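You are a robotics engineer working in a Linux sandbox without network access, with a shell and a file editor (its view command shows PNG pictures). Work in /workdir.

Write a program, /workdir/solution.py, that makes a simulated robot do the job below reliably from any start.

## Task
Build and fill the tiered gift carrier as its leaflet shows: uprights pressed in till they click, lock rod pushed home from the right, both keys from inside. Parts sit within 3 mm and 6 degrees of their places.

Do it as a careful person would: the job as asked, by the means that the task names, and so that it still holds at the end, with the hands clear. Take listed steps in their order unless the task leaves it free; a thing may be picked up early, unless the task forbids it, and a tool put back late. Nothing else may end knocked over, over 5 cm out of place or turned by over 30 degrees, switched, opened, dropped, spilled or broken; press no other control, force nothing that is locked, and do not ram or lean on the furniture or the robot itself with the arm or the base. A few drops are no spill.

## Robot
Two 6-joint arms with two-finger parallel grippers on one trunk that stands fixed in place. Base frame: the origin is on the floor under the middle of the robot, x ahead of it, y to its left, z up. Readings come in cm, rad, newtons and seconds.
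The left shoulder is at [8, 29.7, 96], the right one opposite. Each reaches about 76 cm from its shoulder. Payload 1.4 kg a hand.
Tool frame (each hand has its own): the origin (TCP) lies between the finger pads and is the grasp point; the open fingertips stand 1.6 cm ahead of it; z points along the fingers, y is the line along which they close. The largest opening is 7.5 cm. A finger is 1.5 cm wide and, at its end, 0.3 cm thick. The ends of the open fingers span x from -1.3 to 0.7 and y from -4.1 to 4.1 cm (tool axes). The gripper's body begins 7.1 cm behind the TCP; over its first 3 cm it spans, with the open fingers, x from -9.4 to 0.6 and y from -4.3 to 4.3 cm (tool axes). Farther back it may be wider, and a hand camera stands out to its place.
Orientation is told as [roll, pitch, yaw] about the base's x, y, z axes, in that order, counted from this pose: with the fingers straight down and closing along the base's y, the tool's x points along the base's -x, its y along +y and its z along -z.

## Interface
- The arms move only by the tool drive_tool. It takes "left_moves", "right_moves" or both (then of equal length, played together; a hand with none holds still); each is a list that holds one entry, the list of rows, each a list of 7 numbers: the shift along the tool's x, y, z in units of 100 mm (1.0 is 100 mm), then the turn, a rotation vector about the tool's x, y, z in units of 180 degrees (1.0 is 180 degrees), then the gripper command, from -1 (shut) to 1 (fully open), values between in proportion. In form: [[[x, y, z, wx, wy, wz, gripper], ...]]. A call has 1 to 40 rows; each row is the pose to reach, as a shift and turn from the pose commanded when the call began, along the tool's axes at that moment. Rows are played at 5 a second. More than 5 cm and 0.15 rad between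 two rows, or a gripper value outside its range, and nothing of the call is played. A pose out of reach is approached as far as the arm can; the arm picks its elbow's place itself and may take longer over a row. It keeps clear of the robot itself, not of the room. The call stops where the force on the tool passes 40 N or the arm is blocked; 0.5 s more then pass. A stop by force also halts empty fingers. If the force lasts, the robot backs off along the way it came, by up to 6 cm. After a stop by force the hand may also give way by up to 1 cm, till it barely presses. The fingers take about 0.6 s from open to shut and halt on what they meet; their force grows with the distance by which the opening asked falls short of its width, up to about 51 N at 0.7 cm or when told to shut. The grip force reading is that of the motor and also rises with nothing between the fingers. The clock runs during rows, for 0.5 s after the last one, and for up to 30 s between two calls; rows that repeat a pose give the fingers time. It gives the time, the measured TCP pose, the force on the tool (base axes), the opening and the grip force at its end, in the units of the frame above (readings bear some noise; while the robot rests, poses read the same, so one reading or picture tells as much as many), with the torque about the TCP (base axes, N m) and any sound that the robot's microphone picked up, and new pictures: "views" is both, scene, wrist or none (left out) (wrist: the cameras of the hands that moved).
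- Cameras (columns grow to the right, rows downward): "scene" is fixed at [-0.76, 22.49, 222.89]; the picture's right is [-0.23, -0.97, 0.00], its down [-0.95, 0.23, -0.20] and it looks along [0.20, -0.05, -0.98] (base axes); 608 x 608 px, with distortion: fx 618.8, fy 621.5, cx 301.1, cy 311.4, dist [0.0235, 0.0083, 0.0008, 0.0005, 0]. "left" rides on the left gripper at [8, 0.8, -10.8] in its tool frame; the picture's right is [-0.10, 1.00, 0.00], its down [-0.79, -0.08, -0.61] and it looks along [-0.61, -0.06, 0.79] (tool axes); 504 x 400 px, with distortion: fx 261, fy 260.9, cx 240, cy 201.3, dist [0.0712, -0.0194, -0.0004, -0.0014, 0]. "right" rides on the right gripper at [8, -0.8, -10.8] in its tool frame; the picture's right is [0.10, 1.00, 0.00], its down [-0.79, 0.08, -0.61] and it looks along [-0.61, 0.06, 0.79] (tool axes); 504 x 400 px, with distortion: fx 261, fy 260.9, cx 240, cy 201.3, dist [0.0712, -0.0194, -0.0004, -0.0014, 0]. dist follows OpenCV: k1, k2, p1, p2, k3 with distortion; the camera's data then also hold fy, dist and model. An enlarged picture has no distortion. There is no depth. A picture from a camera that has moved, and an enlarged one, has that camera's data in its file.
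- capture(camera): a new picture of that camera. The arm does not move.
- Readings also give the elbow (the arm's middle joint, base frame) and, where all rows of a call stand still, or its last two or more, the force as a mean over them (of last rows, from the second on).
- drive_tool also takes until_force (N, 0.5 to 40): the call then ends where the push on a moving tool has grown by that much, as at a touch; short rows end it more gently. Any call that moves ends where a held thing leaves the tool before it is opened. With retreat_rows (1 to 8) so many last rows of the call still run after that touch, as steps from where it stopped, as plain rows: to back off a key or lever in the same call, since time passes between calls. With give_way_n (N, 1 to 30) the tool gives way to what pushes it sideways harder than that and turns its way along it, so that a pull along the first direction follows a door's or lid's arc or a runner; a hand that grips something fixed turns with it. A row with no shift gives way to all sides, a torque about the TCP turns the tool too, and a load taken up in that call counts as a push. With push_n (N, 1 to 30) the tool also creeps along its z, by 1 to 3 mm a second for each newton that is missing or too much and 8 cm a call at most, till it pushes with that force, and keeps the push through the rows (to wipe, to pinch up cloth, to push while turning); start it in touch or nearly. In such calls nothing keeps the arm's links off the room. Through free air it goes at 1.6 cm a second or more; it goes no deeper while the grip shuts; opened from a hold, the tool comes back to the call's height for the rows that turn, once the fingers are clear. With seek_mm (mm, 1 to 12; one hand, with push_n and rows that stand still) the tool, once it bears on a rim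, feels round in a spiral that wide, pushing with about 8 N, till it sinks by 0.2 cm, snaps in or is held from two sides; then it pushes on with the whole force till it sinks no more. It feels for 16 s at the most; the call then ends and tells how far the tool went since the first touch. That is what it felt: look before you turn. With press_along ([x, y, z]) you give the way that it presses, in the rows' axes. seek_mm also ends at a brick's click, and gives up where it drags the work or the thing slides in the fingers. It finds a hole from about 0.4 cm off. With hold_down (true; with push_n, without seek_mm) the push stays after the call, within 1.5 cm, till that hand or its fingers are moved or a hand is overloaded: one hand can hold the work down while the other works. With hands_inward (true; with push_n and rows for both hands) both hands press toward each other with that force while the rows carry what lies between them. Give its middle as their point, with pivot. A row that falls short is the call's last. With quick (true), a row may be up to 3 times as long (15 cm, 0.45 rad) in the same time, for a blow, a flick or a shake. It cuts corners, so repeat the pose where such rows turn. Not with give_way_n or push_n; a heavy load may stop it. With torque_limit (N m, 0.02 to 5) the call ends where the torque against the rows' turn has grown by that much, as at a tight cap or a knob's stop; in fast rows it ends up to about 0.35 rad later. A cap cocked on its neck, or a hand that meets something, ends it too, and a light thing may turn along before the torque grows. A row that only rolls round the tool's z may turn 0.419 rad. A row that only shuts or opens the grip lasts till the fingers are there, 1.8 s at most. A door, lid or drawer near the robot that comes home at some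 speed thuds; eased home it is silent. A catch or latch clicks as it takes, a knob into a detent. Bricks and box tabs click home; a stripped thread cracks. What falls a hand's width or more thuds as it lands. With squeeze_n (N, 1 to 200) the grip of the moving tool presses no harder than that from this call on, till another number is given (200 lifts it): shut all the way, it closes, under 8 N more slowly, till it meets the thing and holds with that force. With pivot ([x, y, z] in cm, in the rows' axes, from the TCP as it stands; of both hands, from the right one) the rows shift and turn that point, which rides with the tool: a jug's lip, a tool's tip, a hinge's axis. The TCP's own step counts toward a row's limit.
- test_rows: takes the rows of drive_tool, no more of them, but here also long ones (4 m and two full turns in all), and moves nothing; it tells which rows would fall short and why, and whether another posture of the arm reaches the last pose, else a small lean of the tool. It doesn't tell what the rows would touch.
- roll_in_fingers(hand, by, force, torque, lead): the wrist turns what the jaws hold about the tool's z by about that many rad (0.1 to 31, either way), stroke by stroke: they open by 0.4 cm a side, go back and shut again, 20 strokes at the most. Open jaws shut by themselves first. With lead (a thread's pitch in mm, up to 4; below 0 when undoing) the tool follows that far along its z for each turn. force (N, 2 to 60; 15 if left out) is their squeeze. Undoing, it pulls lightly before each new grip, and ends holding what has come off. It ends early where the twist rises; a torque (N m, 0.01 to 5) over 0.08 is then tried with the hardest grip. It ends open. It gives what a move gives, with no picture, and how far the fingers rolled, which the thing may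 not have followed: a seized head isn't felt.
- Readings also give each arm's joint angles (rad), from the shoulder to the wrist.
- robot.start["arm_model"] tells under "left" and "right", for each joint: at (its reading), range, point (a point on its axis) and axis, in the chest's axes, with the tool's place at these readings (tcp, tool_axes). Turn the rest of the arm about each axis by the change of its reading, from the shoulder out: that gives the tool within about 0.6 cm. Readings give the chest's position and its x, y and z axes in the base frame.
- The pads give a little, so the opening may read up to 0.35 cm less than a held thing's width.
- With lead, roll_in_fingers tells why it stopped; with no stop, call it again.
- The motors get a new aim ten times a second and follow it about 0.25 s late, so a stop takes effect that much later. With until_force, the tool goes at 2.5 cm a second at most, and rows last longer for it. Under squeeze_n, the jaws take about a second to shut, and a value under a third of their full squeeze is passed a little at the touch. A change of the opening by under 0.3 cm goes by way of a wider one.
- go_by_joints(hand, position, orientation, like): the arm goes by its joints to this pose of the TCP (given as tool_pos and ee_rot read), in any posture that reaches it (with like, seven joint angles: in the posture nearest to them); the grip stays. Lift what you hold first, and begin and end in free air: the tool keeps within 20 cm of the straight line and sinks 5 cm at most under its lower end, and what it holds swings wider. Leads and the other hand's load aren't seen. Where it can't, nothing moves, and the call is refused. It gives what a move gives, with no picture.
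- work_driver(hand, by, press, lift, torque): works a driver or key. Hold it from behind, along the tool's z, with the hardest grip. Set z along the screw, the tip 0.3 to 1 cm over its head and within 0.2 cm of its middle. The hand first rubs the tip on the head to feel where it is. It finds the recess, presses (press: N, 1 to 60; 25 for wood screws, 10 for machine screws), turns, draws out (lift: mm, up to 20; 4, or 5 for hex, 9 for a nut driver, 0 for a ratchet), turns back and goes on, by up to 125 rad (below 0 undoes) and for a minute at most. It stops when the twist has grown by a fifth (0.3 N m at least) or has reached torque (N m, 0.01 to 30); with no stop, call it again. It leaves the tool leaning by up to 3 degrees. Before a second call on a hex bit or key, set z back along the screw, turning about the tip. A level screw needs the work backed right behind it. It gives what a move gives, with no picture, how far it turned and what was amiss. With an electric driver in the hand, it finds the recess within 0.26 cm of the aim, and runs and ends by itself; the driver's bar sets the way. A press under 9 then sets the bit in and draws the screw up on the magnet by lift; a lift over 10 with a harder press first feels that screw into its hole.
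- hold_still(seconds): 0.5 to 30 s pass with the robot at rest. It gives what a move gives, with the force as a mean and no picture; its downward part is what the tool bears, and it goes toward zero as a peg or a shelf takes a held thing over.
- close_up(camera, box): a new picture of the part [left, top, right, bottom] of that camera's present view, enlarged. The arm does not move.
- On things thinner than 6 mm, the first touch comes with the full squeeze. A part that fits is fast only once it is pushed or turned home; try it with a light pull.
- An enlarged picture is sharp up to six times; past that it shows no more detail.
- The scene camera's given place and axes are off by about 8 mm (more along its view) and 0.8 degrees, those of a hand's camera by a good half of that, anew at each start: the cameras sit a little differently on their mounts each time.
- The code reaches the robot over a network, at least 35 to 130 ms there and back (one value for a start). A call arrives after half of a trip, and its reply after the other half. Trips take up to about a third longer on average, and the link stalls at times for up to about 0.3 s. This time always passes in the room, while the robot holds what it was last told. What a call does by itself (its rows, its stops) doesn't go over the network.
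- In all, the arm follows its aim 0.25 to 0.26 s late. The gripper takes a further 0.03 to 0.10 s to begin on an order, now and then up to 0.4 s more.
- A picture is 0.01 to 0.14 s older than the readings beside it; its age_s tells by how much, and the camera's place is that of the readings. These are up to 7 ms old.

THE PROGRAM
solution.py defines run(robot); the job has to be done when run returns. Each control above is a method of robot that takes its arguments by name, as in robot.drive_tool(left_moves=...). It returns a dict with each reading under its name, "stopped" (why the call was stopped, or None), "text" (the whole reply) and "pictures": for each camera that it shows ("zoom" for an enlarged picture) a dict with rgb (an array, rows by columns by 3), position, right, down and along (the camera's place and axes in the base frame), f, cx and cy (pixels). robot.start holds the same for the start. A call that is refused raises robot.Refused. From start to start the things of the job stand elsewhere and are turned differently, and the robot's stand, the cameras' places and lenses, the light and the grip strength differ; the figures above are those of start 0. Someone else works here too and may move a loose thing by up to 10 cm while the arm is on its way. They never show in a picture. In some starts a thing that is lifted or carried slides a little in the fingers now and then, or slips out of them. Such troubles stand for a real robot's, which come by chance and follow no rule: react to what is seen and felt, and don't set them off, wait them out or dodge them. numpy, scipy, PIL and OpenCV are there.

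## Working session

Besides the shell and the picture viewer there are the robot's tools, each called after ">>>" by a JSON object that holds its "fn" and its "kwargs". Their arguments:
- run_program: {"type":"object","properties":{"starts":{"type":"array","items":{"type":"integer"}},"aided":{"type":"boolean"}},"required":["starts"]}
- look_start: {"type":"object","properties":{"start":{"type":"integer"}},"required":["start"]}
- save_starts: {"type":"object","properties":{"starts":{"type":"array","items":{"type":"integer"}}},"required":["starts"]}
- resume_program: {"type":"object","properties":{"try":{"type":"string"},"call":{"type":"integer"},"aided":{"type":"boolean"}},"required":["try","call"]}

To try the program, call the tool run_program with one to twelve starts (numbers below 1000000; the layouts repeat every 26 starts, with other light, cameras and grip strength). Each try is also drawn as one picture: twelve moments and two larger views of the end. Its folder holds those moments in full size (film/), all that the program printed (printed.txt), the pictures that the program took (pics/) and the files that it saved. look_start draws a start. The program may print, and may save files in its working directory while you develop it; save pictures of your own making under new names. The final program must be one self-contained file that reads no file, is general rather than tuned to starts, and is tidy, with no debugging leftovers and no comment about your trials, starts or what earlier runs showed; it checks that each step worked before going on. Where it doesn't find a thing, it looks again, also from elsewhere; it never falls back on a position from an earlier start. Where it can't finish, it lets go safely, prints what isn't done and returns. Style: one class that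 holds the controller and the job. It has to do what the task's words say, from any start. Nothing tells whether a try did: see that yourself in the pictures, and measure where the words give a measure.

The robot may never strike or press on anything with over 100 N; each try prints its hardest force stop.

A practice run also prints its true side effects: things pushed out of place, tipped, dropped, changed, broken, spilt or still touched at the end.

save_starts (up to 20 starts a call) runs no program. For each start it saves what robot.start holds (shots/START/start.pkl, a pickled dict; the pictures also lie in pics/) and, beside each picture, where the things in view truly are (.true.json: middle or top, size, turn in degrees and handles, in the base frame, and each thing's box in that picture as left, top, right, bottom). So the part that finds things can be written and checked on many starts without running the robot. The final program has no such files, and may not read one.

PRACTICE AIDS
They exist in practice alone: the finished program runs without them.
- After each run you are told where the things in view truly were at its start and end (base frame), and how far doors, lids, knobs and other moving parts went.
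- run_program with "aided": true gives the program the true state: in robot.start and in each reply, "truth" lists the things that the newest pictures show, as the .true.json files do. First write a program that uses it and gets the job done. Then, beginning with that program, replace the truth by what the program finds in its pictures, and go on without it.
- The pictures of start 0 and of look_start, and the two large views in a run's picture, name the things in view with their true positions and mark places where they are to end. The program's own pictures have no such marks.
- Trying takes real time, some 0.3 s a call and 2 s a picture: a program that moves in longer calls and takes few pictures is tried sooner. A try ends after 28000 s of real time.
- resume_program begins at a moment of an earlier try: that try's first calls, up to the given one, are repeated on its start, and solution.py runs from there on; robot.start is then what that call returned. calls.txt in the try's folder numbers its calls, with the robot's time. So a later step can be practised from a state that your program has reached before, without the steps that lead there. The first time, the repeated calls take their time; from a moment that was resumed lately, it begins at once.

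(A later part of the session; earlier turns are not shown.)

```bash
cd /workdir && cat src/j_job.py
```

```text
    # ------------------------------------------------------------ keeping track of the parts

    def lost(self):
        return [part for part in self.parts if not part.known]

    def around(self, part, margin=3.0):
        return apply(self.pose_of(part), corners(part.shape.hull.min(0) - margin, part.shape.hull.max(0) + margin))

    def review(self, views):
        """Forget the loose parts that the views don't show where they were, and search them for all that is lost."""
        for view in views:
            self.study(view)
            for part in self.known():
                if part.parent is self.table and part is not self.base and part.amount > 15 and part.match < 0.35:
                    part.known = False
        self.find(views)

    def overview(self):
        for hand in self.hands:
            if not hand.load:
                self.park(hand)
        if self.base.known:
            for _ in range(2):
                self.look(self.scene, self.around(self.base, 12), self.base, (4, 4, 0), (0, 0, 12))
        self.review([self.picture(self.scene, ring((45, y, self.height()), Z, 30)) for y in (-42, 0, 42)])

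    def scan(self, x, y):
        """Look down on the table from high above this spot."""
        hand = self.hands[int(y < 0)]
        spot = flat(x, y, self.height() + 22, math.atan2(y - 30 * hand.side, x) / 2)
        tools = np.array([spot @ pose(rotation=turn(-Y * tilt * DEG) @ DOWN) for tilt in range(0, 41, 10)])
        with suppress(Setback):
            self.park(self.other(hand))
            self.travel(hand, tools[np.minimum(joint_room(hand.arm, tools), 0.1).argmax()], 7.5)
            self.review([self.picture(hand.camera)])

    def search_table(self):
        """Look for the lost parts from ever farther off the places where they were seen last."""
        spots = [(x, y) for x in (30, 46) for y in (-52, -36, -20, -6, 6, 20, 36, 52)]
        while spots and self.lost():
            last = self.pose_of(self.lost()[0])[:2, 3]
            spots.sort(key=lambda spot: np.linalg.norm(last - spot))
            self.scan(*spots.pop(0))

    def survey(self):
        for hand in self.hands:
            self.sight_jaws(hand)
        self.overview()
        self.fence()
        for y in (-30, -5, 30, 5):
            self.scan(38, y)
        self.search_table()
        if not self.base.known:
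            raise Setback('the base is not found')
        self.fence()

    # ------------------------------------------------------------ taking and letting go

    def reach_for(self, plan):
        """Bring the open jaws around a part, looking on the way; tell how the part will sit in them."""
        part, hand = plan.part, plan.hand
        planned = self.pose_of(part)
        hold = inverse(planned) @ plan.pick
        self.park(self.other(hand))
        self.travel(hand, plan.pick @ pose(-5 * Z), min(7.5, plan.grip.width + 1.0))
        self.loosen(part, pose(self.middle(part)), (0.2, 0.2, 0), (0, 0, 2))
        self.review([self.picture(hand.camera)])
        for back in (2.0, 0.0):
            if part.known:
                self.look(hand.camera, self.around(part), part, (0.5, 0.5, 0), (0, 0, 7))
                part.known = part.match > 0.5
            if not part.known or apart(planned @ hold, self.pose_of(part) @ hold)[0] > 1.5:
                raise Setback('it has been moved')
            if gap_between(self.gripper(self.pose_of(part) @ hold, hand.opening), self.obstacles(hand, part)) < 0:
                raise Setback('something lies in the way')
            self.glide(hand, self.pose_of(part) @ hold @ pose(-back * Z), 1.0)
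        self.close_in(hand, self.pose_of(part) @ hold, 0.12, TIP * Z)
        miss = apply(inverse(self.pose_of(hand)) @ self.pose_of(part) @ hold, TIP * Z) - TIP * Z
        return pose(miss * (1, 0, 1)) @ inverse(plan.grip.tool)

    def take(self, plan):
        """Grip a part and, if it lies on the table, lift it."""
        part, hand, width = plan.part, plan.hand, plan.grip.width
        seat, lying = self.reach_for(plan), part.parent is self.table
        self.set_jaws(hand, 0.0, squeeze_n=part.kind.squeeze)
        if not max(0.15, width - 0.6) < hand.opening < width + 0.4:
            self.set_jaws(hand, min(7.5, max(width, hand.opening) + 1.0))
            self.unsettle(part, (0.5, 0.5, 0), (0, 0, 8))
            raise Setback('the jaws have not closed on it as they should')
        tool = self.pose_of(hand)
        self.attach(part, hand, tool @ seat, (0.12, 0.06, 0.12), (1.5, 3, 1.5), tool)
        self.forget(hand.haze, 1.0)
        hand.load, hand.width = part, width
        if lying:
            self.glide(hand, shifted(tool, 3 * Z), 1.0)
            self.check_load(hand)

    def holds(self, hand):
        return hand.load is not None and hand.opening > max(0.15, hand.width - 0.6)

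    def check_grip(self, hand):
        if not self.holds(hand):
            raise Setback('it has slipped from the jaws')

    def check_load(self, hand):
        """Make sure of the load, and of how it sits in the jaws."""
        self.check_grip(hand)
        self.look(hand.camera, self.around(hand.load), hand.load)
        if hand.load.match < 0.4:
            raise Setback('it has shifted in the jaws')

    def withdraw(self, hand, distance=4.0):
        """Take the hand off the work along the freest of a few straight ways."""
        tool, obstacles = self.pose_of(hand), self.obstacles(hand)

        def worth(way):
            tools = np.array([shifted(tool, way * distance * share) for share in (0.12, 0.25, 0.5, 0.75, 1)])
            gaps = [gap_between(self.gripper(other, hand.opening), obstacles) for other in tools]
            return min(gaps) + 0.05 * sum(gaps) - (joint_room(hand.arm, tools).min() < 0.02)

        self.glide(hand, shifted(tool, distance * max((-tool[:3, 2], Z, unit(Z - tool[:3, 2])), key=worth)), 1.0)

    def let_go(self, hand, parent, frame):
        part, hand.load = hand.load, None
        self.attach(part, parent, frame, 0.15, 1.5)
        self.set_jaws(hand, hand.width + 0.7)
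        self.withdraw(hand)

    def drop_off(self, hand):
        """The last resort: lower the load where it is, till it rests on something, and let go."""
        part = hand.load
        depth = apply(self.pose_of(part), part.shape.hull)[:, 2].min() - self.height()
        with suppress(Setback):
            self.advance(hand, shifted(self.pose_of(hand), -depth * Z), -Z, searches=0)
        self.let_go(hand, self.table, self.pose_of(part))
        self.unsettle(part, 0.5, 6)

    def set_down(self, hand, frame):
        """Lay the load on the table."""
        part = hand.load
        self.travel(hand, self.tool_for(hand, shifted(frame, 2.5 * Z)))
        self.look(hand.camera, None, part)
        self.advance(hand, self.tool_for(hand, shifted(frame, -0.1 * Z)), -Z, searches=0)
        self.let_go(hand, self.table, frame)
        self.lay(part, frame, 0.3, 3, hand.camera)
        self.look(hand.camera, self.around(part), part, (0.7, 0.7, 0), (0, 0, 10))

    def put_away(self, hand):
        """Lay the load on any free spot that this grip allows."""
        part, spots = hand.load, self.stages(hand.load)
        if not spots:
            raise Setback('there is no free spot on the table')
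        grip = Record(tool=inverse(self.pose_of(part)) @ self.pose_of(hand), width=hand.width)
        costs = [0.02 * apart(spot, self.pose_of(part))[0] for spot in spots]
        self.set_down(hand, self.best_of(self.make_leg(part, [grip], spots, [Z * 2.5], costs, 0.4, 4.0), only=hand)[2])

    def recover(self):
        """After a setback: free the hands and find out where everything is."""
        for hand in self.hands:
            with suppress(Setback):
                if apart(hand.aim, hand.reading)[0] > 1.1:
                    self.aim_at(hand, blend(hand.aim, hand.reading, 0.7))
                if hand.load and not self.holds(hand):
                    hand.load.known, hand.load = False, None
                    self.set_jaws(hand, hand.width + 0.7)
                if self.path_gaps(hand, [self.posture(hand)], self.obstacles(hand))[0] < 1.5:
                    self.withdraw(hand)
        self.overview()
        for hand in self.hands:
            if hand.load:
                self.put_away(hand)
                self.overview()
        self.search_table()

    # ------------------------------------------------------------ fitting a part

    def tool_for(self, hand, frame):
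        """The pose of the tool at which its load has this one."""
        return frame @ inverse(self.pose_of(hand.load)) @ self.pose_of(hand)

    def wiggle(self, hand, way, radius):
        """Lead the command out across the way and back in again, in two turns of a spiral."""
        aside, shares = np.linalg.svd(way[None])[2][1:], np.linspace(0, 1, 21)[1:, None]
        angles = 2 * math.pi * (2 * shares + self.random.random())
        offsets = radius * np.sin(math.pi * shares ** 0.7) * np.c_[np.cos(angles), np.sin(angles)] @ aside
        self.play(hand, [shifted(hand.aim, offset) for offset in offsets])

    def advance(self, hand, tool, way, point=(0, 0, 0), slack=0.15, enough=0.3, searches=5):
        """Go on to a pose in moves that keep a point on its line; tell whether less than `enough` of the way is left.

        The command leads by a centimetre at the most. Where the hand is held back, it slides about under that light push.
        """
        def way_left():
            return (apply(tool, point) - apply(self.pose_of(hand), point)) @ way

        start = left = least = way_left()
        lead, stalls, searched = 0.0, 0, 0
        while left > slack and stalls < 14 and apart(hand.aim, hand.reading)[0] < 2.0:
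            stride = min(left, 2.5, 0.35 + start - left) if lead < 0.4 else min(left, 0.35, 1.0 - lead)
            if lead > 0.8 and stalls >= 2 * searched + 2:
                if searched == (min(searches, 1) if left < enough else searches):
                    break
                self.wiggle(hand, way, 0.45 + 0.14 * searched)
                stride, searched = 0.0, searched + 1
            else:
                self.glide(hand, shifted(tool, -way * (left - stride)), 0.8)
            gain, left = left - way_left(), way_left()
            lead = max(0.0, lead + stride - gain) * (0.6 if gain > 0.25 else 1)
            stalls, searched, least = (0, 0, left) if left < least - 0.25 else (stalls + 1, searched, least)
        if lead > 0.5:
            self.aim_at(hand, shifted(hand.aim, -way * (lead - 0.3)))
        return left < enough

    def nose(self, hand, place, way):
        """The corners of the load that go first, in the tool's frame."""
        hull = hand.load.shape.hull
        depths = hull @ (place[:3, :3].T @ way)
        return apply(inverse(self.pose_of(hand)) @ self.pose_of(hand.load), hull[depths > depths.max() - 0.6])

    def watch(self, hand, nose):
        """Look at the load and the carrier where they meet, from above and from the hand."""
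        self.check_grip(hand)
        spot = apply(self.pose_of(hand), nose)
        focus = corners(spot.min(0) - 5, spot.max(0) + 5)
        self.look(self.scene, focus, self.base, (0.7, 0.7, 0), (0, 0, 3))
        above = self.agreement(self.family(self.base))
        self.look(hand.camera, focus, None if hand.guides else hand.load)
        support, shown = above + self.agreement(self.family(self.base))
        if support < 0.45 * shown - 8:
            raise Setback('the carrier has moved')
        for hole, axis in product(hand.guides, (1, 2)):
            rod, base = self.pose_of(hand.load), self.pose_of(self.base)
            point = apply(rod, X * apply(inverse(rod) @ base, hole)[0])
            self.pin(hand, point, base[:3, axis], (point - apply(base, hole)) @ base[:3, axis])

    def line_up(self, hand, step, place, way, tolerance):
        """Bring the load to a pose in the base's frame, correcting and looking in turn."""
        heading = self.site(step)[:3, :3] @ way
        for _ in range(4):
            nose, tool = self.nose(hand, place, way), self.tool_for(hand, self.site(step) @ place)
            if joint_room(hand.arm, tool) < 0:
                raise Setback('the arm does not reach')
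            free = hand.aim @ inverse(hand.reading)
            there = self.close_in(hand, tool, tolerance, nose.mean(0), heading)
            if not there:
                self.aim_at(hand, shifted(free @ hand.reading, -0.9 * heading), 0.8)
                self.shaken(hand)
            self.watch(hand, nose)
            change = apply(self.tool_for(hand, self.site(step) @ place), nose) - apply(tool, nose)
            if there and np.linalg.norm(change, axis=1).max() < 1.5 * tolerance:
                return

    def snap_in(self, hand, point, clicks, most=30):
        """Press down at a point that rides with the tool, ever harder, till there is another click; then ease off."""
        start, free = hand.reading, hand.aim
        for _ in range(most // 3):
            if self.clicks == clicks:
                upright = pose(apply(hand.reading, point)) @ pose(rotation=start[:3, :3]) @ pose(-point)
                lead = joint_angles(hand.arm, hand.aim) + bends(hand.arm, hand.angles, apply(hand.reading, point), -3 * Z)
                lead += 0.5 * (joint_angles(hand.arm, upright) - joint_angles(hand.arm, hand.reading))
                self.aim_at(hand, chain(hand.arm, lead)[0], 0.6)
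        self.aim_at(hand, hand.reading @ inverse(start) @ shifted(free, 0.4 * Z), 1.0)

    def shaken(self, hand):
        """After a touch, the base may have moved on the table, the parts in their places and the load in the jaws."""
        self.loosen(self.base, self.pose_of(self.base), (0.15, 0.15, 0), (0, 0, 0.7))
        for step in self.steps:
            if step.done and step.kind in TIERS:
                self.loosen(step.part, self.pose_of(step.part), (0.03, 0.03, 0), (0, 0, 0.2))
        if hand.load:
            self.loosen(hand.load, self.pose_of(hand), (0.1, 0.02, 0.1), (0.3, 2, 0.3))

    def lag(self, hand, step, goal, nose):
        """How far the load's leading corners are from where the goal has them, in the base's axes."""
        site = self.site(step)
        return (apply(self.tool_for(hand, site @ goal), nose) - apply(self.pose_of(hand), nose)) @ site[:3, :3]

    def pass_gate(self, hand, step, gate, goal, way, lined_up):
        """Line the load up at a gate and take it on to the next."""
        kind, clicks = hand.load.kind, self.clicks
        for number in range(4):
            if number or not lined_up:
                self.line_up(hand, step, gate, way, 0.15)
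            site, start, nose = self.site(step), hand.aim, self.nose(hand, goal, way)
            tool, pressed = self.tool_for(hand, site @ goal), step.kind == 'upright'
            if step.kind == 'key':
                self.feel(hand, self.pose_of(hand), -Z, 0.6, 0.8)
                self.aim_at(hand, shifted(hand.aim, 0.3 * Z))
                tool[2, 3] = self.pose_of(hand)[2, 3]
            through = self.advance(hand, tool, site[:3, :3] @ way, nose.mean(0), 0.45 if pressed else 0.15, kind.engaged)
            if through and pressed:
                self.snap_in(hand, nose.mean(0), clicks)
            self.shaken(hand)
            if through and step.kind in TIERS:
                point = apply(self.pose_of(hand), nose.mean(0))
                self.pin(hand, point, site[:3, 0], -self.lag(hand, step, goal, nose).mean(0)[0])
            if self.clicks > clicks and pressed:
                return
            if through and not pressed:
                self.watch(hand, nose)
                if (self.lag(hand, step, goal, nose) @ way).max() < kind.engaged + 0.15:
                    return
            self.aim_at(hand, start, 0.8)
        raise Setback('it does not go in')

    def insert(self, plan, step):
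        """Take the load in through the gates of its path, from outside or from where it already is, and let go."""
        hand, part, path = plan.hand, plan.part, plan.path
        way = np.round(unit(path[-1][:3, 3] - path[-2][:3, 3]))
        if plan.astray:
            gates = [gate for gate in path[1:-2] if self.lag(hand, step, gate, np.zeros(3)) @ way > 0] + path[-2:]
        else:
            self.travel(hand, self.tool_for(hand, self.site(step) @ path[0]))
            self.shaken(hand)
            self.check_load(hand)
            self.line_up(hand, step, path[0], way, 0.4)
            gates = path[1:]
        try:
            for gate, goal in zip(gates, gates[1:]):
                hand.guides = [hole for hole in step.holes if apply(gate, part.shape.hull)[:, 0].min() < hole[0] - 1]
                aside = np.cross(self.lag(hand, step, gate, self.nose(hand, gate, way)), way)
                self.pass_gate(hand, step, gate, goal, way, gate is not gates[0] and np.abs(aside).max() < 0.15)
        except Setback:
            self.back_out(hand, step, path[0], -way)
            raise
        finally:
            hand.guides = []
        step.seat = min((step.place @ twin for twin in part.kind.twins), key=lambda place: apart(place, path[-1])[1])
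        step.part = part
        self.let_go(hand, self.base, self.site(step) @ (path[-1] if step.kind == 'key' else step.seat))

    def back_out(self, hand, step, gate, way):
        """Take the load straight back out as far as a gate; what won't come out is let go where it is."""
        if self.holds(hand):
            heading, distance = self.site(step)[:3, :3] @ way, self.lag(hand, step, gate, np.zeros(3)) @ way
            with suppress(Setback):
                if self.advance(hand, shifted(self.pose_of(hand), distance * heading), heading, slack=0.5, enough=1.2):
                    return
            self.let_go(hand, self.base, self.pose_of(hand.load))

    def freedoms(self, step):
        """The ways in which a part may miss its place: a frame, and shifts along and turns about its axes."""
        shape = step.part.shape
        frame = self.site(step) @ step.place @ pose(shape.middle)
        if step.part.kind.pushes:
            return frame, (0.3, 0.03, 0.01), (0, 0, 3 * (step.kind == 'key'))
        return frame, 0.3, np.array([20, 20, 20 * (step.kind != 'tin')]) / shape.radius

    def examine(self, hand, step):
        """Find out afresh how a part sits in its place; tell whether the pictures show it."""
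        part, scores = step.part, np.zeros(2)
        for camera in (hand.camera, self.scene):
            view = self.picture(camera, self.around(part))
            self.study(view, self.base, (0.5, 0.5, 0), (0, 0, 2))
            if camera is hand.camera:
                self.loosen(part, *self.freedoms(step))
            self.see(view, [part])
            scores += self.agreement([part])
        return scores[0] >= 0.5 * scores[1]

    def misfit(self, step):
        """How far a part's middle is from its place, by how much its corners differ in height, and how it is turned."""
        shape, error = step.part.shape, inverse(self.site(step)) @ self.pose_of(step.part)
        offsets = apply(error, shape.hull) - apply(step.seat, shape.hull)
        return (apply(error, shape.middle) - apply(step.seat, shape.middle), np.ptp(offsets[:, 2]),
                turn_of(error @ inverse(step.seat))[2])

    def nudge(self, hand, start, end, way, press, aside):
        """Push with the fingertips from one pose to another and on to a stop, bear to one side, and come back."""
        self.close_in(hand, shifted(start, -0.6 * way), 0.15, TIP * Z, way)
        free = hand.aim
        self.feel(hand, start, way, press, 0.5 * (end[:3, 3] - start[:3, 3]) @ way)
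        self.feel(hand, end, way, press, 1.2)
        if np.linalg.norm(aside) > 0.2:
            self.aim_at(hand, shifted(hand.aim, aside), 0.3)
        self.aim_at(hand, free, 0.8)

    def push_home(self, step):
        """Push a part to its stop with the tips of the shut jaws; a key is squared up against its upright as well."""
        part, site = step.part, self.site(step)
        way = site[:3, :3] @ unit(-step.path[-1] * (1, 1, 0))
        frames = [site @ step.place @ twin for twin in part.kind.twins]
        leg = self.make_leg(part, part.kind.pushes, frames, [0.3 * way, -2 * way, 2 * Z - 2 * way], 0.0, 0.0, 0.0)
        parked = [[0.5 * (apart(self.pose_of(hand), site)[0] > 40)] for hand in self.hands]
        hand, tool, frame = self.best_of(leg, self.grip_costs(part, part.kind.pushes) + parked)
        part.failed.append((hand, inverse(frame) @ tool))
        tool, back = inverse(site) @ tool, part.shape.middle + inverse(site @ step.seat)[:3, :3] @ -way * part.shape.radius
        self.park(self.other(hand))
        self.travel(hand, shifted(site @ tool, 2 * Z - 2 * way), 0.0)
        for press in (0.9, 1.2, 1.2, 1.4, 1.4):
            self.examine(hand, step)
            (offset, _, yaw), site = self.misfit(step), self.site(step)
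            if press > 1 and abs(offset[0]) < 0.15 and abs(yaw) < 3 * DEG:
                break
            start = shifted(site @ tool, apply(self.pose_of(part), back) - apply(site @ step.seat, back))
            self.nudge(hand, start, site @ tool, way, press, np.clip(9 * yaw, -0.9, 0.9) * np.cross(Z, way))
            self.attach(part, self.base, site @ step.seat, 0.04, 0.3)
            self.shaken(hand)
        self.withdraw(hand)

    def confirm(self, step):
        """See from a good viewpoint that a part sits in its place, unless it has clicked in."""
        part = step.part
        hand = min(self.hands, key=lambda hand: apart(self.pose_of(hand), self.pose_of(part))[0])
        if step.kind != 'upright':
            with suppress(Setback):
                self.travel(hand, self.vantage(hand, part, freedom(*self.freedoms(step))), 6.0)
            shown = self.examine(hand, step) or step.kind == 'rod'
            offset, tilt, yaw = self.misfit(step)
            if part.kind.pushes and shown:
                if abs(offset[0]) > 0.28 or abs(yaw) > 5.5 * DEG:
                    raise Setback('it is not home')
            elif not shown or np.linalg.norm(offset[:2]) > 0.6 or max(offset[2], tilt) > 0.45:
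                step.part, part.known = None, shown
                raise Setback('it does not sit in its place')
        shift, swing = part.kind.play
        self.attach(part, self.base, self.site(step) @ step.seat, (shift, shift, 0.03), (0.2, 0.2, swing))
        if step.kind == 'upright':
            for camera in (hand.camera, self.scene):
                self.look(camera, self.around(part), self.base)
        step.done = True

    # ------------------------------------------------------------ the job

    def attempt(self, step):
        for number in range(4):
            if step.part is None:
                plan = self.choose(step, number == 0)
                try:
                    self.take(plan)
                    self.set_down(plan.hand, plan.goal) if plan.staged else self.insert(plan, step)
                except Setback:
                    plan.part.failed.append((plan.hand, plan.grip.tool))
                    raise
        if step.part is None:
            raise Setback('no grip serves')
        if step.part.kind.pushes:
            self.push_home(step)
        self.confirm(step)

    def do(self, step):
        for number in range(8):
            try:
                if number or self.lost():
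                    self.recover()
                return self.attempt(step)
            except Setback as trouble:
                print(f'{step.name}: {trouble}')
        raise Setback(f'the {step.name} could not be fitted')

    def finish(self):
        """Leave the hands empty and clear of the work."""
        for way_out in (self.put_away, self.put_away, self.drop_off):
            for hand in self.hands:
                with suppress(Setback):
                    if hand.load:
                        way_out(hand)
        for hand in self.hands * 3:
            try:
                self.park(hand)
            except Setback:
                with suppress(Setback):
                    self.withdraw(hand)

    def build(self):
        try:
            self.survey()
            for step in self.steps:
                self.do(step)
        except Setback as trouble:
            print(f'Stopped: {trouble}')
        self.finish()
        missing = [step.name for step in self.steps if not step.done]
        print('Not done: ' + ', '.join(missing) if missing else 'The carrier is built.')


def run(robot):
    CarrierBuilder(robot).build()
```

```bash
cd /workdir && cat src/f_class.py src/g_motion.py
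```

```text
# ---------------------------------------------------------------- the leaflet

TIERS = ('round', 'slotted', 'lid')


def leaflet():
    """The steps in their order. Places are in the base's frame: x to the right, y away from the robot, z up.

    A part comes in along its path of offsets from the place; it is lined up afresh at each of them.
    """
    steps = []

    def add(name, kind, place, path, support=None, colours=None, holes=()):
        steps.append(Record(name=name, kind=kind, place=place, path=[np.array(offset, float) for offset in path],
                            support=support, colours=colours, holes=holes, part=None, seat=None, done=False))
        return steps[-1]

    def lowered(*heights):
        return [Z * height for height in heights]

    sides = (('left', -1), ('right', 1))
    uprights = [add(f'{name} upright', 'upright', flat(8.7 * side, 0, 1.8), lowered(3.0, 1.55)) for name, side in sides]
    lower = add('round-welled tray', 'round', flat(0, 0, 1.8), lowered(19.0, 17.4, 14.6, 1.0))
    for depth, y in (('back', 1), ('front', -1)):
        for name, side in sides:
            add(f'{depth} {name} tin', 'tin', flat(3.6 * side, 2.6 * y, 2.8), lowered(5.0, 1.3), lower,
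                ['blue' if side == y else 'green'])
    upper = add('slotted tray', 'slotted', flat(0, 0, 5.7), lowered(15.1, 13.5, 10.7, 1.0), lower)
    for name, x, colours in (('left', -4.6, ['white']), ('right', 4.6, ['white']), ('middle', 0, ['orange', 'gold'])):
        add(f'{name} tea finger', 'finger', flat(x, 0, 6.7), lowered(5.0, 1.3), upper, colours)
    add('lid', 'lid', flat(0, 0, 9.6), lowered(11.2, 9.6, 6.8, 1.0), upper)
    add('lock rod', 'rod', flat(9.28, 0, 11.9), [X * left for left in (21.1, 19.8, 18.5, 11.9, 10.6, 2.4, 1.1)],
        holes=np.array([(8.7, 0, 11.9), (0, 0, 11.9)]))
    add('handle bar', 'bar', flat(0, 0, 16.52), lowered(4.8, 3.35))
    for (name, side), upright in zip(sides, uprights):
        add(f'{name} key', 'key', flat(8.1 * side, 0, 17.72, math.pi * (side < 0)),
            [(-2.6 * side, 0, 1.6), (-2.5 * side, 0, 0.3)], upright)
    return steps


class Setback(Exception):
    """Something did not go as planned."""


class CarrierBuilder:
    """Keeps one joint estimate of the arms' errors, the cameras and the parts, and builds the carrier with it."""

    def __init__(self, robot):
        self.robot, start = robot, robot.start
        self.random = np.random.default_rng(0)
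        self.kinds, self.steps = all_kinds(), leaflet()
        self.jaws, self.palm = (jaw_shape(-1), jaw_shape(1)), palm_shape()
        self.links = [block((-4, -4.5, -4), (4, 4.5, 30.5)), block((-5, -4, -4), (3.5, 4, 29)), wrist_shape()]
        self.trunk = block((-30, -38, 0), (15, 38, 125), 0), np.eye(4)
        self.state, self.doubt = np.zeros(0), np.zeros((0, 0))
        self.table = self.add_node(None, flat(0, 0, 74))
        self.loosen(self.table, self.table.local, (0, 0, 0.3), 0)
        self.scene = self.add_camera('scene', None, camera_frame(start['pictures']['scene']), (0.8, 0.8, 1.5), 0.8)
        self.hands = [self.add_hand(name, side) for name, side in (('left', 1), ('right', -1))]
        self.parts = [self.add_part('base', ['wood'])] + [self.add_part(step.kind, step.colours) for step in self.steps]
        self.base, self.stands, self.front, self.clicks = self.parts[0], None, 40.0, 0
        for hand in self.hands:
            hand.haze = self.allot(1)
        self.note(start)

    # ------------------------------------------------------------ the estimate

    def allot(self, count, variance=0.0):
        start = len(self.state)
        self.state, self.doubt = np.pad(self.state, (0, count)), np.pad(self.doubt, (0, count))
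        self.doubt[start:, start:] = variance * np.eye(count)
        return slice(start, start + count)

    def forget(self, slot, variance=0.0):
        self.state[slot] = self.doubt[slot] = self.doubt[:, slot] = 0
        self.doubt[slot, slot] = variance * np.eye(slot.stop - slot.start)

    def add_node(self, parent, local, **details):
        return Record(parent=parent, local=local, slot=self.allot(6), arm=None, **details)

    def add_camera(self, name, parent, frame, shifts, turns):
        local = frame if parent is None else inverse(parent.reading) @ frame
        camera = self.add_node(parent, local, name=name, lens=lens_of(self.robot.start['pictures'][name]))
        self.loosen(camera, frame, shifts, turns)
        return camera

    def add_hand(self, name, side):
        start = self.robot.start
        arm = make_arm(start['arm_model'][name], pose(start['chest position']))
        reading, angles = tool_reading(start, name)
        hand = Record(name=name, side=side, arm=arm, parent=None, slot=self.allot(24, 1.0), reading=reading, angles=angles,
                      aim=reading, errors=error_twists(arm, angles), asked=7.5, load=None, guides=[])
        hand.camera = self.add_camera(name, hand, camera_frame(start['pictures'][name]), (0.3, 0.3, 0.7), 0.35)
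        return hand

    def add_part(self, name, colours):
        kind = self.kinds[name]
        return self.add_node(self.table, np.eye(4), name=name, kind=kind, shape=kind.shape, colours=colours or kind.colours,
                             known=False, failed=[])

    def pose_of(self, node, state=None):
        state = self.state if state is None else state
        if node.arm:
            return screw(node.errors @ state[node.slot]) @ node.reading
        local = node.local @ screw(state[node.slot])
        return self.pose_of(node.parent, state) @ local if node.parent else local

    def middle(self, part):
        return apply(self.pose_of(part), part.shape.middle)

    def rates_of(self, node):
        """The twist of a node for each entry of the state."""
        rates = self.rates_of(node.parent) if node.parent else np.zeros((6, len(self.state)))
        rates[:, node.slot] = node.errors if node.arm else carried(self.pose_of(node))
        return rates

    def loosen(self, node, frame, shifts, turns):
        """Grow the doubt about a node by shifts (cm) along and turns (degrees) about the axes of a frame."""
        twists = carried(inverse(self.pose_of(node))) @ freedom(frame, shifts, turns)
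        self.doubt[node.slot, node.slot] += twists @ twists.T

    def distrust(self, hand):
        """Grow the doubt about an arm's errors."""
        self.doubt[hand.slot, hand.slot] += np.diag([0.03] * 18 + [9.0] * 6)

    def pin(self, hand, point, direction, miss):
        """Learn from touch: a point of the load is not `miss` off its line through the carrier, as was thought."""
        row = np.r_[direction, np.cross(point, direction)] @ (self.rates_of(hand.load) - self.rates_of(self.base))
        if miss ** 2 > 4 * (row @ self.doubt @ row + 0.08 ** 2):
            self.distrust(hand)
        gain = self.doubt @ row / (row @ self.doubt @ row + 0.08 ** 2)
        self.state, self.doubt = self.state - gain * miss, self.doubt - np.outer(gain, row @ self.doubt)

    def attach(self, part, parent, frame, shifts, turns, axes=None):
        """Start afresh with a part that is at about this pose and moves with the parent."""
        part.parent, part.local, part.known = parent, inverse(self.pose_of(parent)) @ frame, True
        self.forget(part.slot)
        self.loosen(part, pose(self.middle(part)) if axes is None else axes, shifts, turns)

    def note(self, reply):
        """Take in the readings. The part of a tool's error that no model explains is renewed as the arm moves."""
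        for hand in self.hands:
            reading, angles = tool_reading(reply, hand.name)
            keep = math.exp(-max(0.0, np.linalg.norm(angles - hand.angles) - 0.002) / 0.6)
            rest = slice(hand.slot.stop - 6, hand.slot.stop)
            self.state[rest] *= keep
            self.doubt[rest] *= keep
            self.doubt[:, rest] *= keep
            self.doubt[rest, rest] += (1 - keep ** 2) * np.eye(6)
            hand.reading, hand.angles, hand.errors = reading, angles, error_twists(hand.arm, angles)
            hand.opening = reply[hand.name + '_opening']

    def reading_for(self, hand, tool):
        """What the arm reads when its tool truly has this pose."""
        reading, angles = tool, hand.angles
        for _ in range(3):
            found = joint_angles(hand.arm, reading)
            angles = found if np.isfinite(found).all() else angles
            reading = screw(-error_twists(hand.arm, angles) @ self.state[hand.slot]) @ tool
        return reading

    def height(self):
        return self.pose_of(self.table)[2, 3]

    def bodies(self, parts):
        return [(part.shape, self.pose_of(part)) for part in parts if part.known]

    def gripper(self, tool, opening):
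        jaws = [(jaw, tool @ pose(side * Y * opening / 2)) for jaw, side in zip(self.jaws, (-1, 1))]
        return jaws + [(self.palm, tool)]

    def arm_bodies(self, hand, angles):
        """Blocks around the upper arm, the forearm and the wrist."""
        tool, axes, points = chain(hand.arm, angles)
        wrist = apply(tool, hand.arm.wrist_in_tool)
        frames = []
        for start, end in ((points[1], points[2]), (points[2], points[3]), (wrist, points[3])):
            ahead = unit(end - start)
            frames.append(pose(start, np.array([np.cross(axes[1], ahead), axes[1], ahead]).T))
        return list(zip(self.links, frames))

    def posture(self, hand):
        """The joint angles as they truly are."""
        angles = joint_angles(hand.arm, self.pose_of(hand))
        return angles if np.isfinite(angles).all() else hand.angles

    def robot_bodies(self, hand):
        return self.gripper(self.pose_of(hand), hand.opening) + self.arm_bodies(hand, self.posture(hand))

    def other(self, hand):
        return self.hands[hand is self.hands[0]]

    # ------------------------------------------------------------ moving

    def call(self, control, **arguments):
        try:
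            return getattr(self.robot, control)(**arguments)
        except self.robot.Refused as refusal:
            raise Setback(f'the robot refused: {refusal}') from None

    def play(self, hand, aims, opening=None, **options):
        """Lead the hand's command through these poses."""
        hand.asked = hand.asked if opening is None else opening
        grip = float(np.clip(2 * hand.asked / 7.5 - 1, -1, 1))
        for start in range(0, len(aims), 20):
            moves = [inverse(hand.aim) @ aim for aim in aims[start:start + 20]]
            rows = [[*(move[:3, 3] / 10).tolist(), *(turn_of(move) / math.pi).tolist(), grip] for move in moves]
            reply = self.call('drive_tool', **{hand.name + '_moves': [rows]}, **options)
            self.note(reply)
            self.clicks += any(sound in str(reply.get('heard')) for sound in ('snap', 'click'))
            hand.aim = hand.aim @ pose(moves[-1][:3, 3], turn(turn_of(moves[-1])))
            if reply['stopped'] or 'out of reach' in reply['text']:
                hand.aim = hand.reading
                raise Setback(reply['stopped'] or 'the arm does not reach')
            if 'leant on' in reply['text']:
                raise Setback('the arm touched something')

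    def aim_at(self, hand, aim, step=2.0, **options):
        distance, angle = apart(hand.aim, aim)
        count = max(1, math.ceil(max(distance / step, angle / 0.1)))
        self.play(hand, [blend(hand.aim, aim, (k + 1) / count) for k in range(count)], **options)

    def glide(self, hand, tool, step=2.0, **options):
        """Go straight to a true pose of the tool; the command keeps its present lead over the reading."""
        self.aim_at(hand, self.reading_for(hand, tool) @ inverse(hand.reading) @ hand.aim, step, **options)
        self.check_lead(hand, 2.8)

    def check_lead(self, hand, most):
        """The arm must have followed its command; if not, the command comes back to it."""
        if apart(hand.aim, hand.reading)[0] > most:
            self.aim_at(hand, blend(hand.aim, hand.reading, 0.9))
            if apart(hand.aim, hand.reading)[0] > 0.7 * most:
                hand.aim = hand.reading
            raise Setback('the arm is held back')

    def set_jaws(self, hand, opening, **options):
        self.play(hand, [hand.aim], opening, **options)

    def close_in(self, hand, tool, tolerance, point=(0, 0, 0), way=None, tries=4):
        """Correct till a point that rides with the tool is where this pose has it; along the way it matters less.

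        False if something holds the hand back.
        """
        free = hand.aim[:3, 3] - hand.reading[:3, 3]
        for _ in range(tries):
            error = apply(tool, point) - apply(self.pose_of(hand), point)
            if way is not None:
                error -= 0.7 * way * (error @ way)
            if np.linalg.norm(error) < tolerance and apart(tool, self.pose_of(hand))[1] < 0.12 * tolerance:
                break
            self.glide(hand, tool)
            if np.linalg.norm(hand.aim[:3, 3] - hand.reading[:3, 3] - free) > 1.1:
                return False
        return True

    def feel(self, hand, tool, way, press, reach):
        """Go on along the line through a pose till the command leads by `press`, or to `reach` beyond that pose."""
        for _ in range(12):
            gone = (self.pose_of(hand)[:3, 3] - tool[:3, 3]) @ way
            if (hand.aim[:3, 3] - hand.reading[:3, 3]) @ way > press or gone > reach:
                break
            self.glide(hand, shifted(tool, way * (gone + 0.35)), 0.8)

    def obstacles(self, hand, leave=None):
        parts = [part for part in self.parts if part is not leave and part is not hand.load]
        return self.bodies(parts) + self.robot_bodies(self.other(hand)) + [self.trunk]

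    def free_gaps(self, points):
        """How far points are above the table and short of the stands behind the parts."""
        gaps = points[:, 2] - self.height()
        if self.stands:
            limits = np.where(points[:, 1] > self.stands.split + 3, self.stands.left, self.stands.right)
            gaps = np.minimum(gaps, limits - points[:, 0])
        return gaps

    def path_gaps(self, hand, path, obstacles):
        """The clearance of the hand, its wrist and its load at each posture of a path."""
        held = [(hand.load.shape, inverse(self.pose_of(hand)) @ self.pose_of(hand.load))] if hand.load else []
        skin = skins(self.gripper(np.eye(4), max(hand.opening, hand.asked)) + held)
        points = np.array([np.vstack([apply(chain(hand.arm, angles)[0], skin), skins(self.arm_bodies(hand, angles)[2:])])
                           for angles in path])
        crowd = points.reshape(-1, 3)
        return np.minimum(gap_to(crowd, obstacles), self.free_gaps(crowd)).reshape(len(path), -1).min(1)

    def detours(self, hand, start, goal):
        """Ways (lists of postures) from start to goal: straight, by raised postures, and by poses backed off the ends."""
        ways, ends = [[start, goal]], [chain(hand.arm, angles)[0] for angles in (start, goal)]
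        for count in range(300):
            spread = 0.08 + 0.3 * count / 300
            shares = ([self.random.random()], sorted(self.random.random(2) * 0.3 + (0, 0.7)))[count % 2]
            vias = [start + (goal - start) * share + spread * (self.random.normal(size=6) * 0.7 - (0, 1.2, 0.2, -0.8, 0, 0))
                    for share in shares]
            if count % 3 == 0:
                first, last = (joint_angles(hand.arm, shifted(end, self.random.uniform(0, 14) * Z - self.random.uniform(0, 8) * end[:3, 2]))
                               for end in ends)
                vias = ([first, last], [first, *vias[-1:], last], [*vias[:1], last], [first, *vias[-1:]])[count % 4]
            if np.isfinite(vias).all() and joint_room(hand.arm, np.array([chain(hand.arm, via)[0] for via in vias])).min() > 0.03:
                ways.append([start, *vias, goal])
        return ways

    def route(self, hand, goal):
        """Postures from here to the goal: the shortest way that keeps well clear of everything, or else the freest."""
        start, obstacles = self.posture(hand), self.obstacles(hand)
        ends = np.minimum(self.path_gaps(hand, [start, goal], obstacles), 1.8) - 0.25

        def lengths(way):
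            return np.r_[0, np.cumsum(np.linalg.norm(np.diff(way, axis=0) * (50, 45, 35, 25, 20, 12), axis=1) + 1e-6)]

        def along(way, shares):
            return np.array([np.interp(shares * lengths(way)[-1], lengths(way), joint) for joint in np.transpose(way)]).T

        def want(way, spacing):
            length = lengths(way)[-1]
            shares = np.linspace(0, 1, 2 + math.ceil(length / spacing))
            needed = np.minimum(np.minimum(ends[0] + 0.12 * length * shares, ends[1] + 0.12 * length * shares[::-1]), 1.8)
            return ((needed - self.path_gaps(hand, along(way, shares), obstacles)) / np.maximum(needed, 0.3)).max()

        best, least = None, 0.6
        for way in sorted(self.detours(hand, start, goal), key=lambda way: lengths(way)[-1]):
            if least > 0 and want(way, 9.0) < max(least - 0.03, 0) and (lack := want(way, 2.0)) < least:
                best, least = way, lack
        if best is None:
            raise Setback('the way is not free')
        shares = np.linspace(0, 1, 3 + math.ceil(lengths(best)[-1] / (2.4 if least <= 0 else 1.6)))[1:]
        return along(best, shares - 0.6 * np.sin(2 * math.pi * shares) / (2 * math.pi))

    def travel(self, hand, tool, opening=None):
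        """Take the tool through free air to a true pose."""
        if opening is not None and abs(opening - hand.asked) > 0.2:
            self.set_jaws(hand, opening)
        reading = self.reading_for(hand, tool)
        if joint_room(hand.arm, np.array([tool, reading])).min() < 0:
            raise Setback('the arm does not reach')
        path = self.route(hand, joint_angles(hand.arm, tool))
        leads = np.linspace(np.nan_to_num(joint_angles(hand.arm, hand.aim) - self.posture(hand)),
                            joint_angles(hand.arm, reading) - path[-1], len(path))
        aims, last = [], hand.aim
        for aim in (chain(hand.arm, angles)[0] for angles in path + leads):
            distance, angle = apart(last, aim)
            count = math.ceil(max(distance / 4.8, angle / 0.145, 0.1))
            aims += [blend(last, aim, (k + 1) / count) for k in range(count)]
            last = aim
        self.play(hand, aims)
        self.check_lead(hand, 2.4 if hand.load else 1.3)

    def park(self, hand):
        tool = flat(4, 55 * hand.side, 100, 90 * DEG * hand.side) @ pose(rotation=DOWN)
        if apart(self.pose_of(hand), tool)[0] > 4:
            self.travel(hand, tool)
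```

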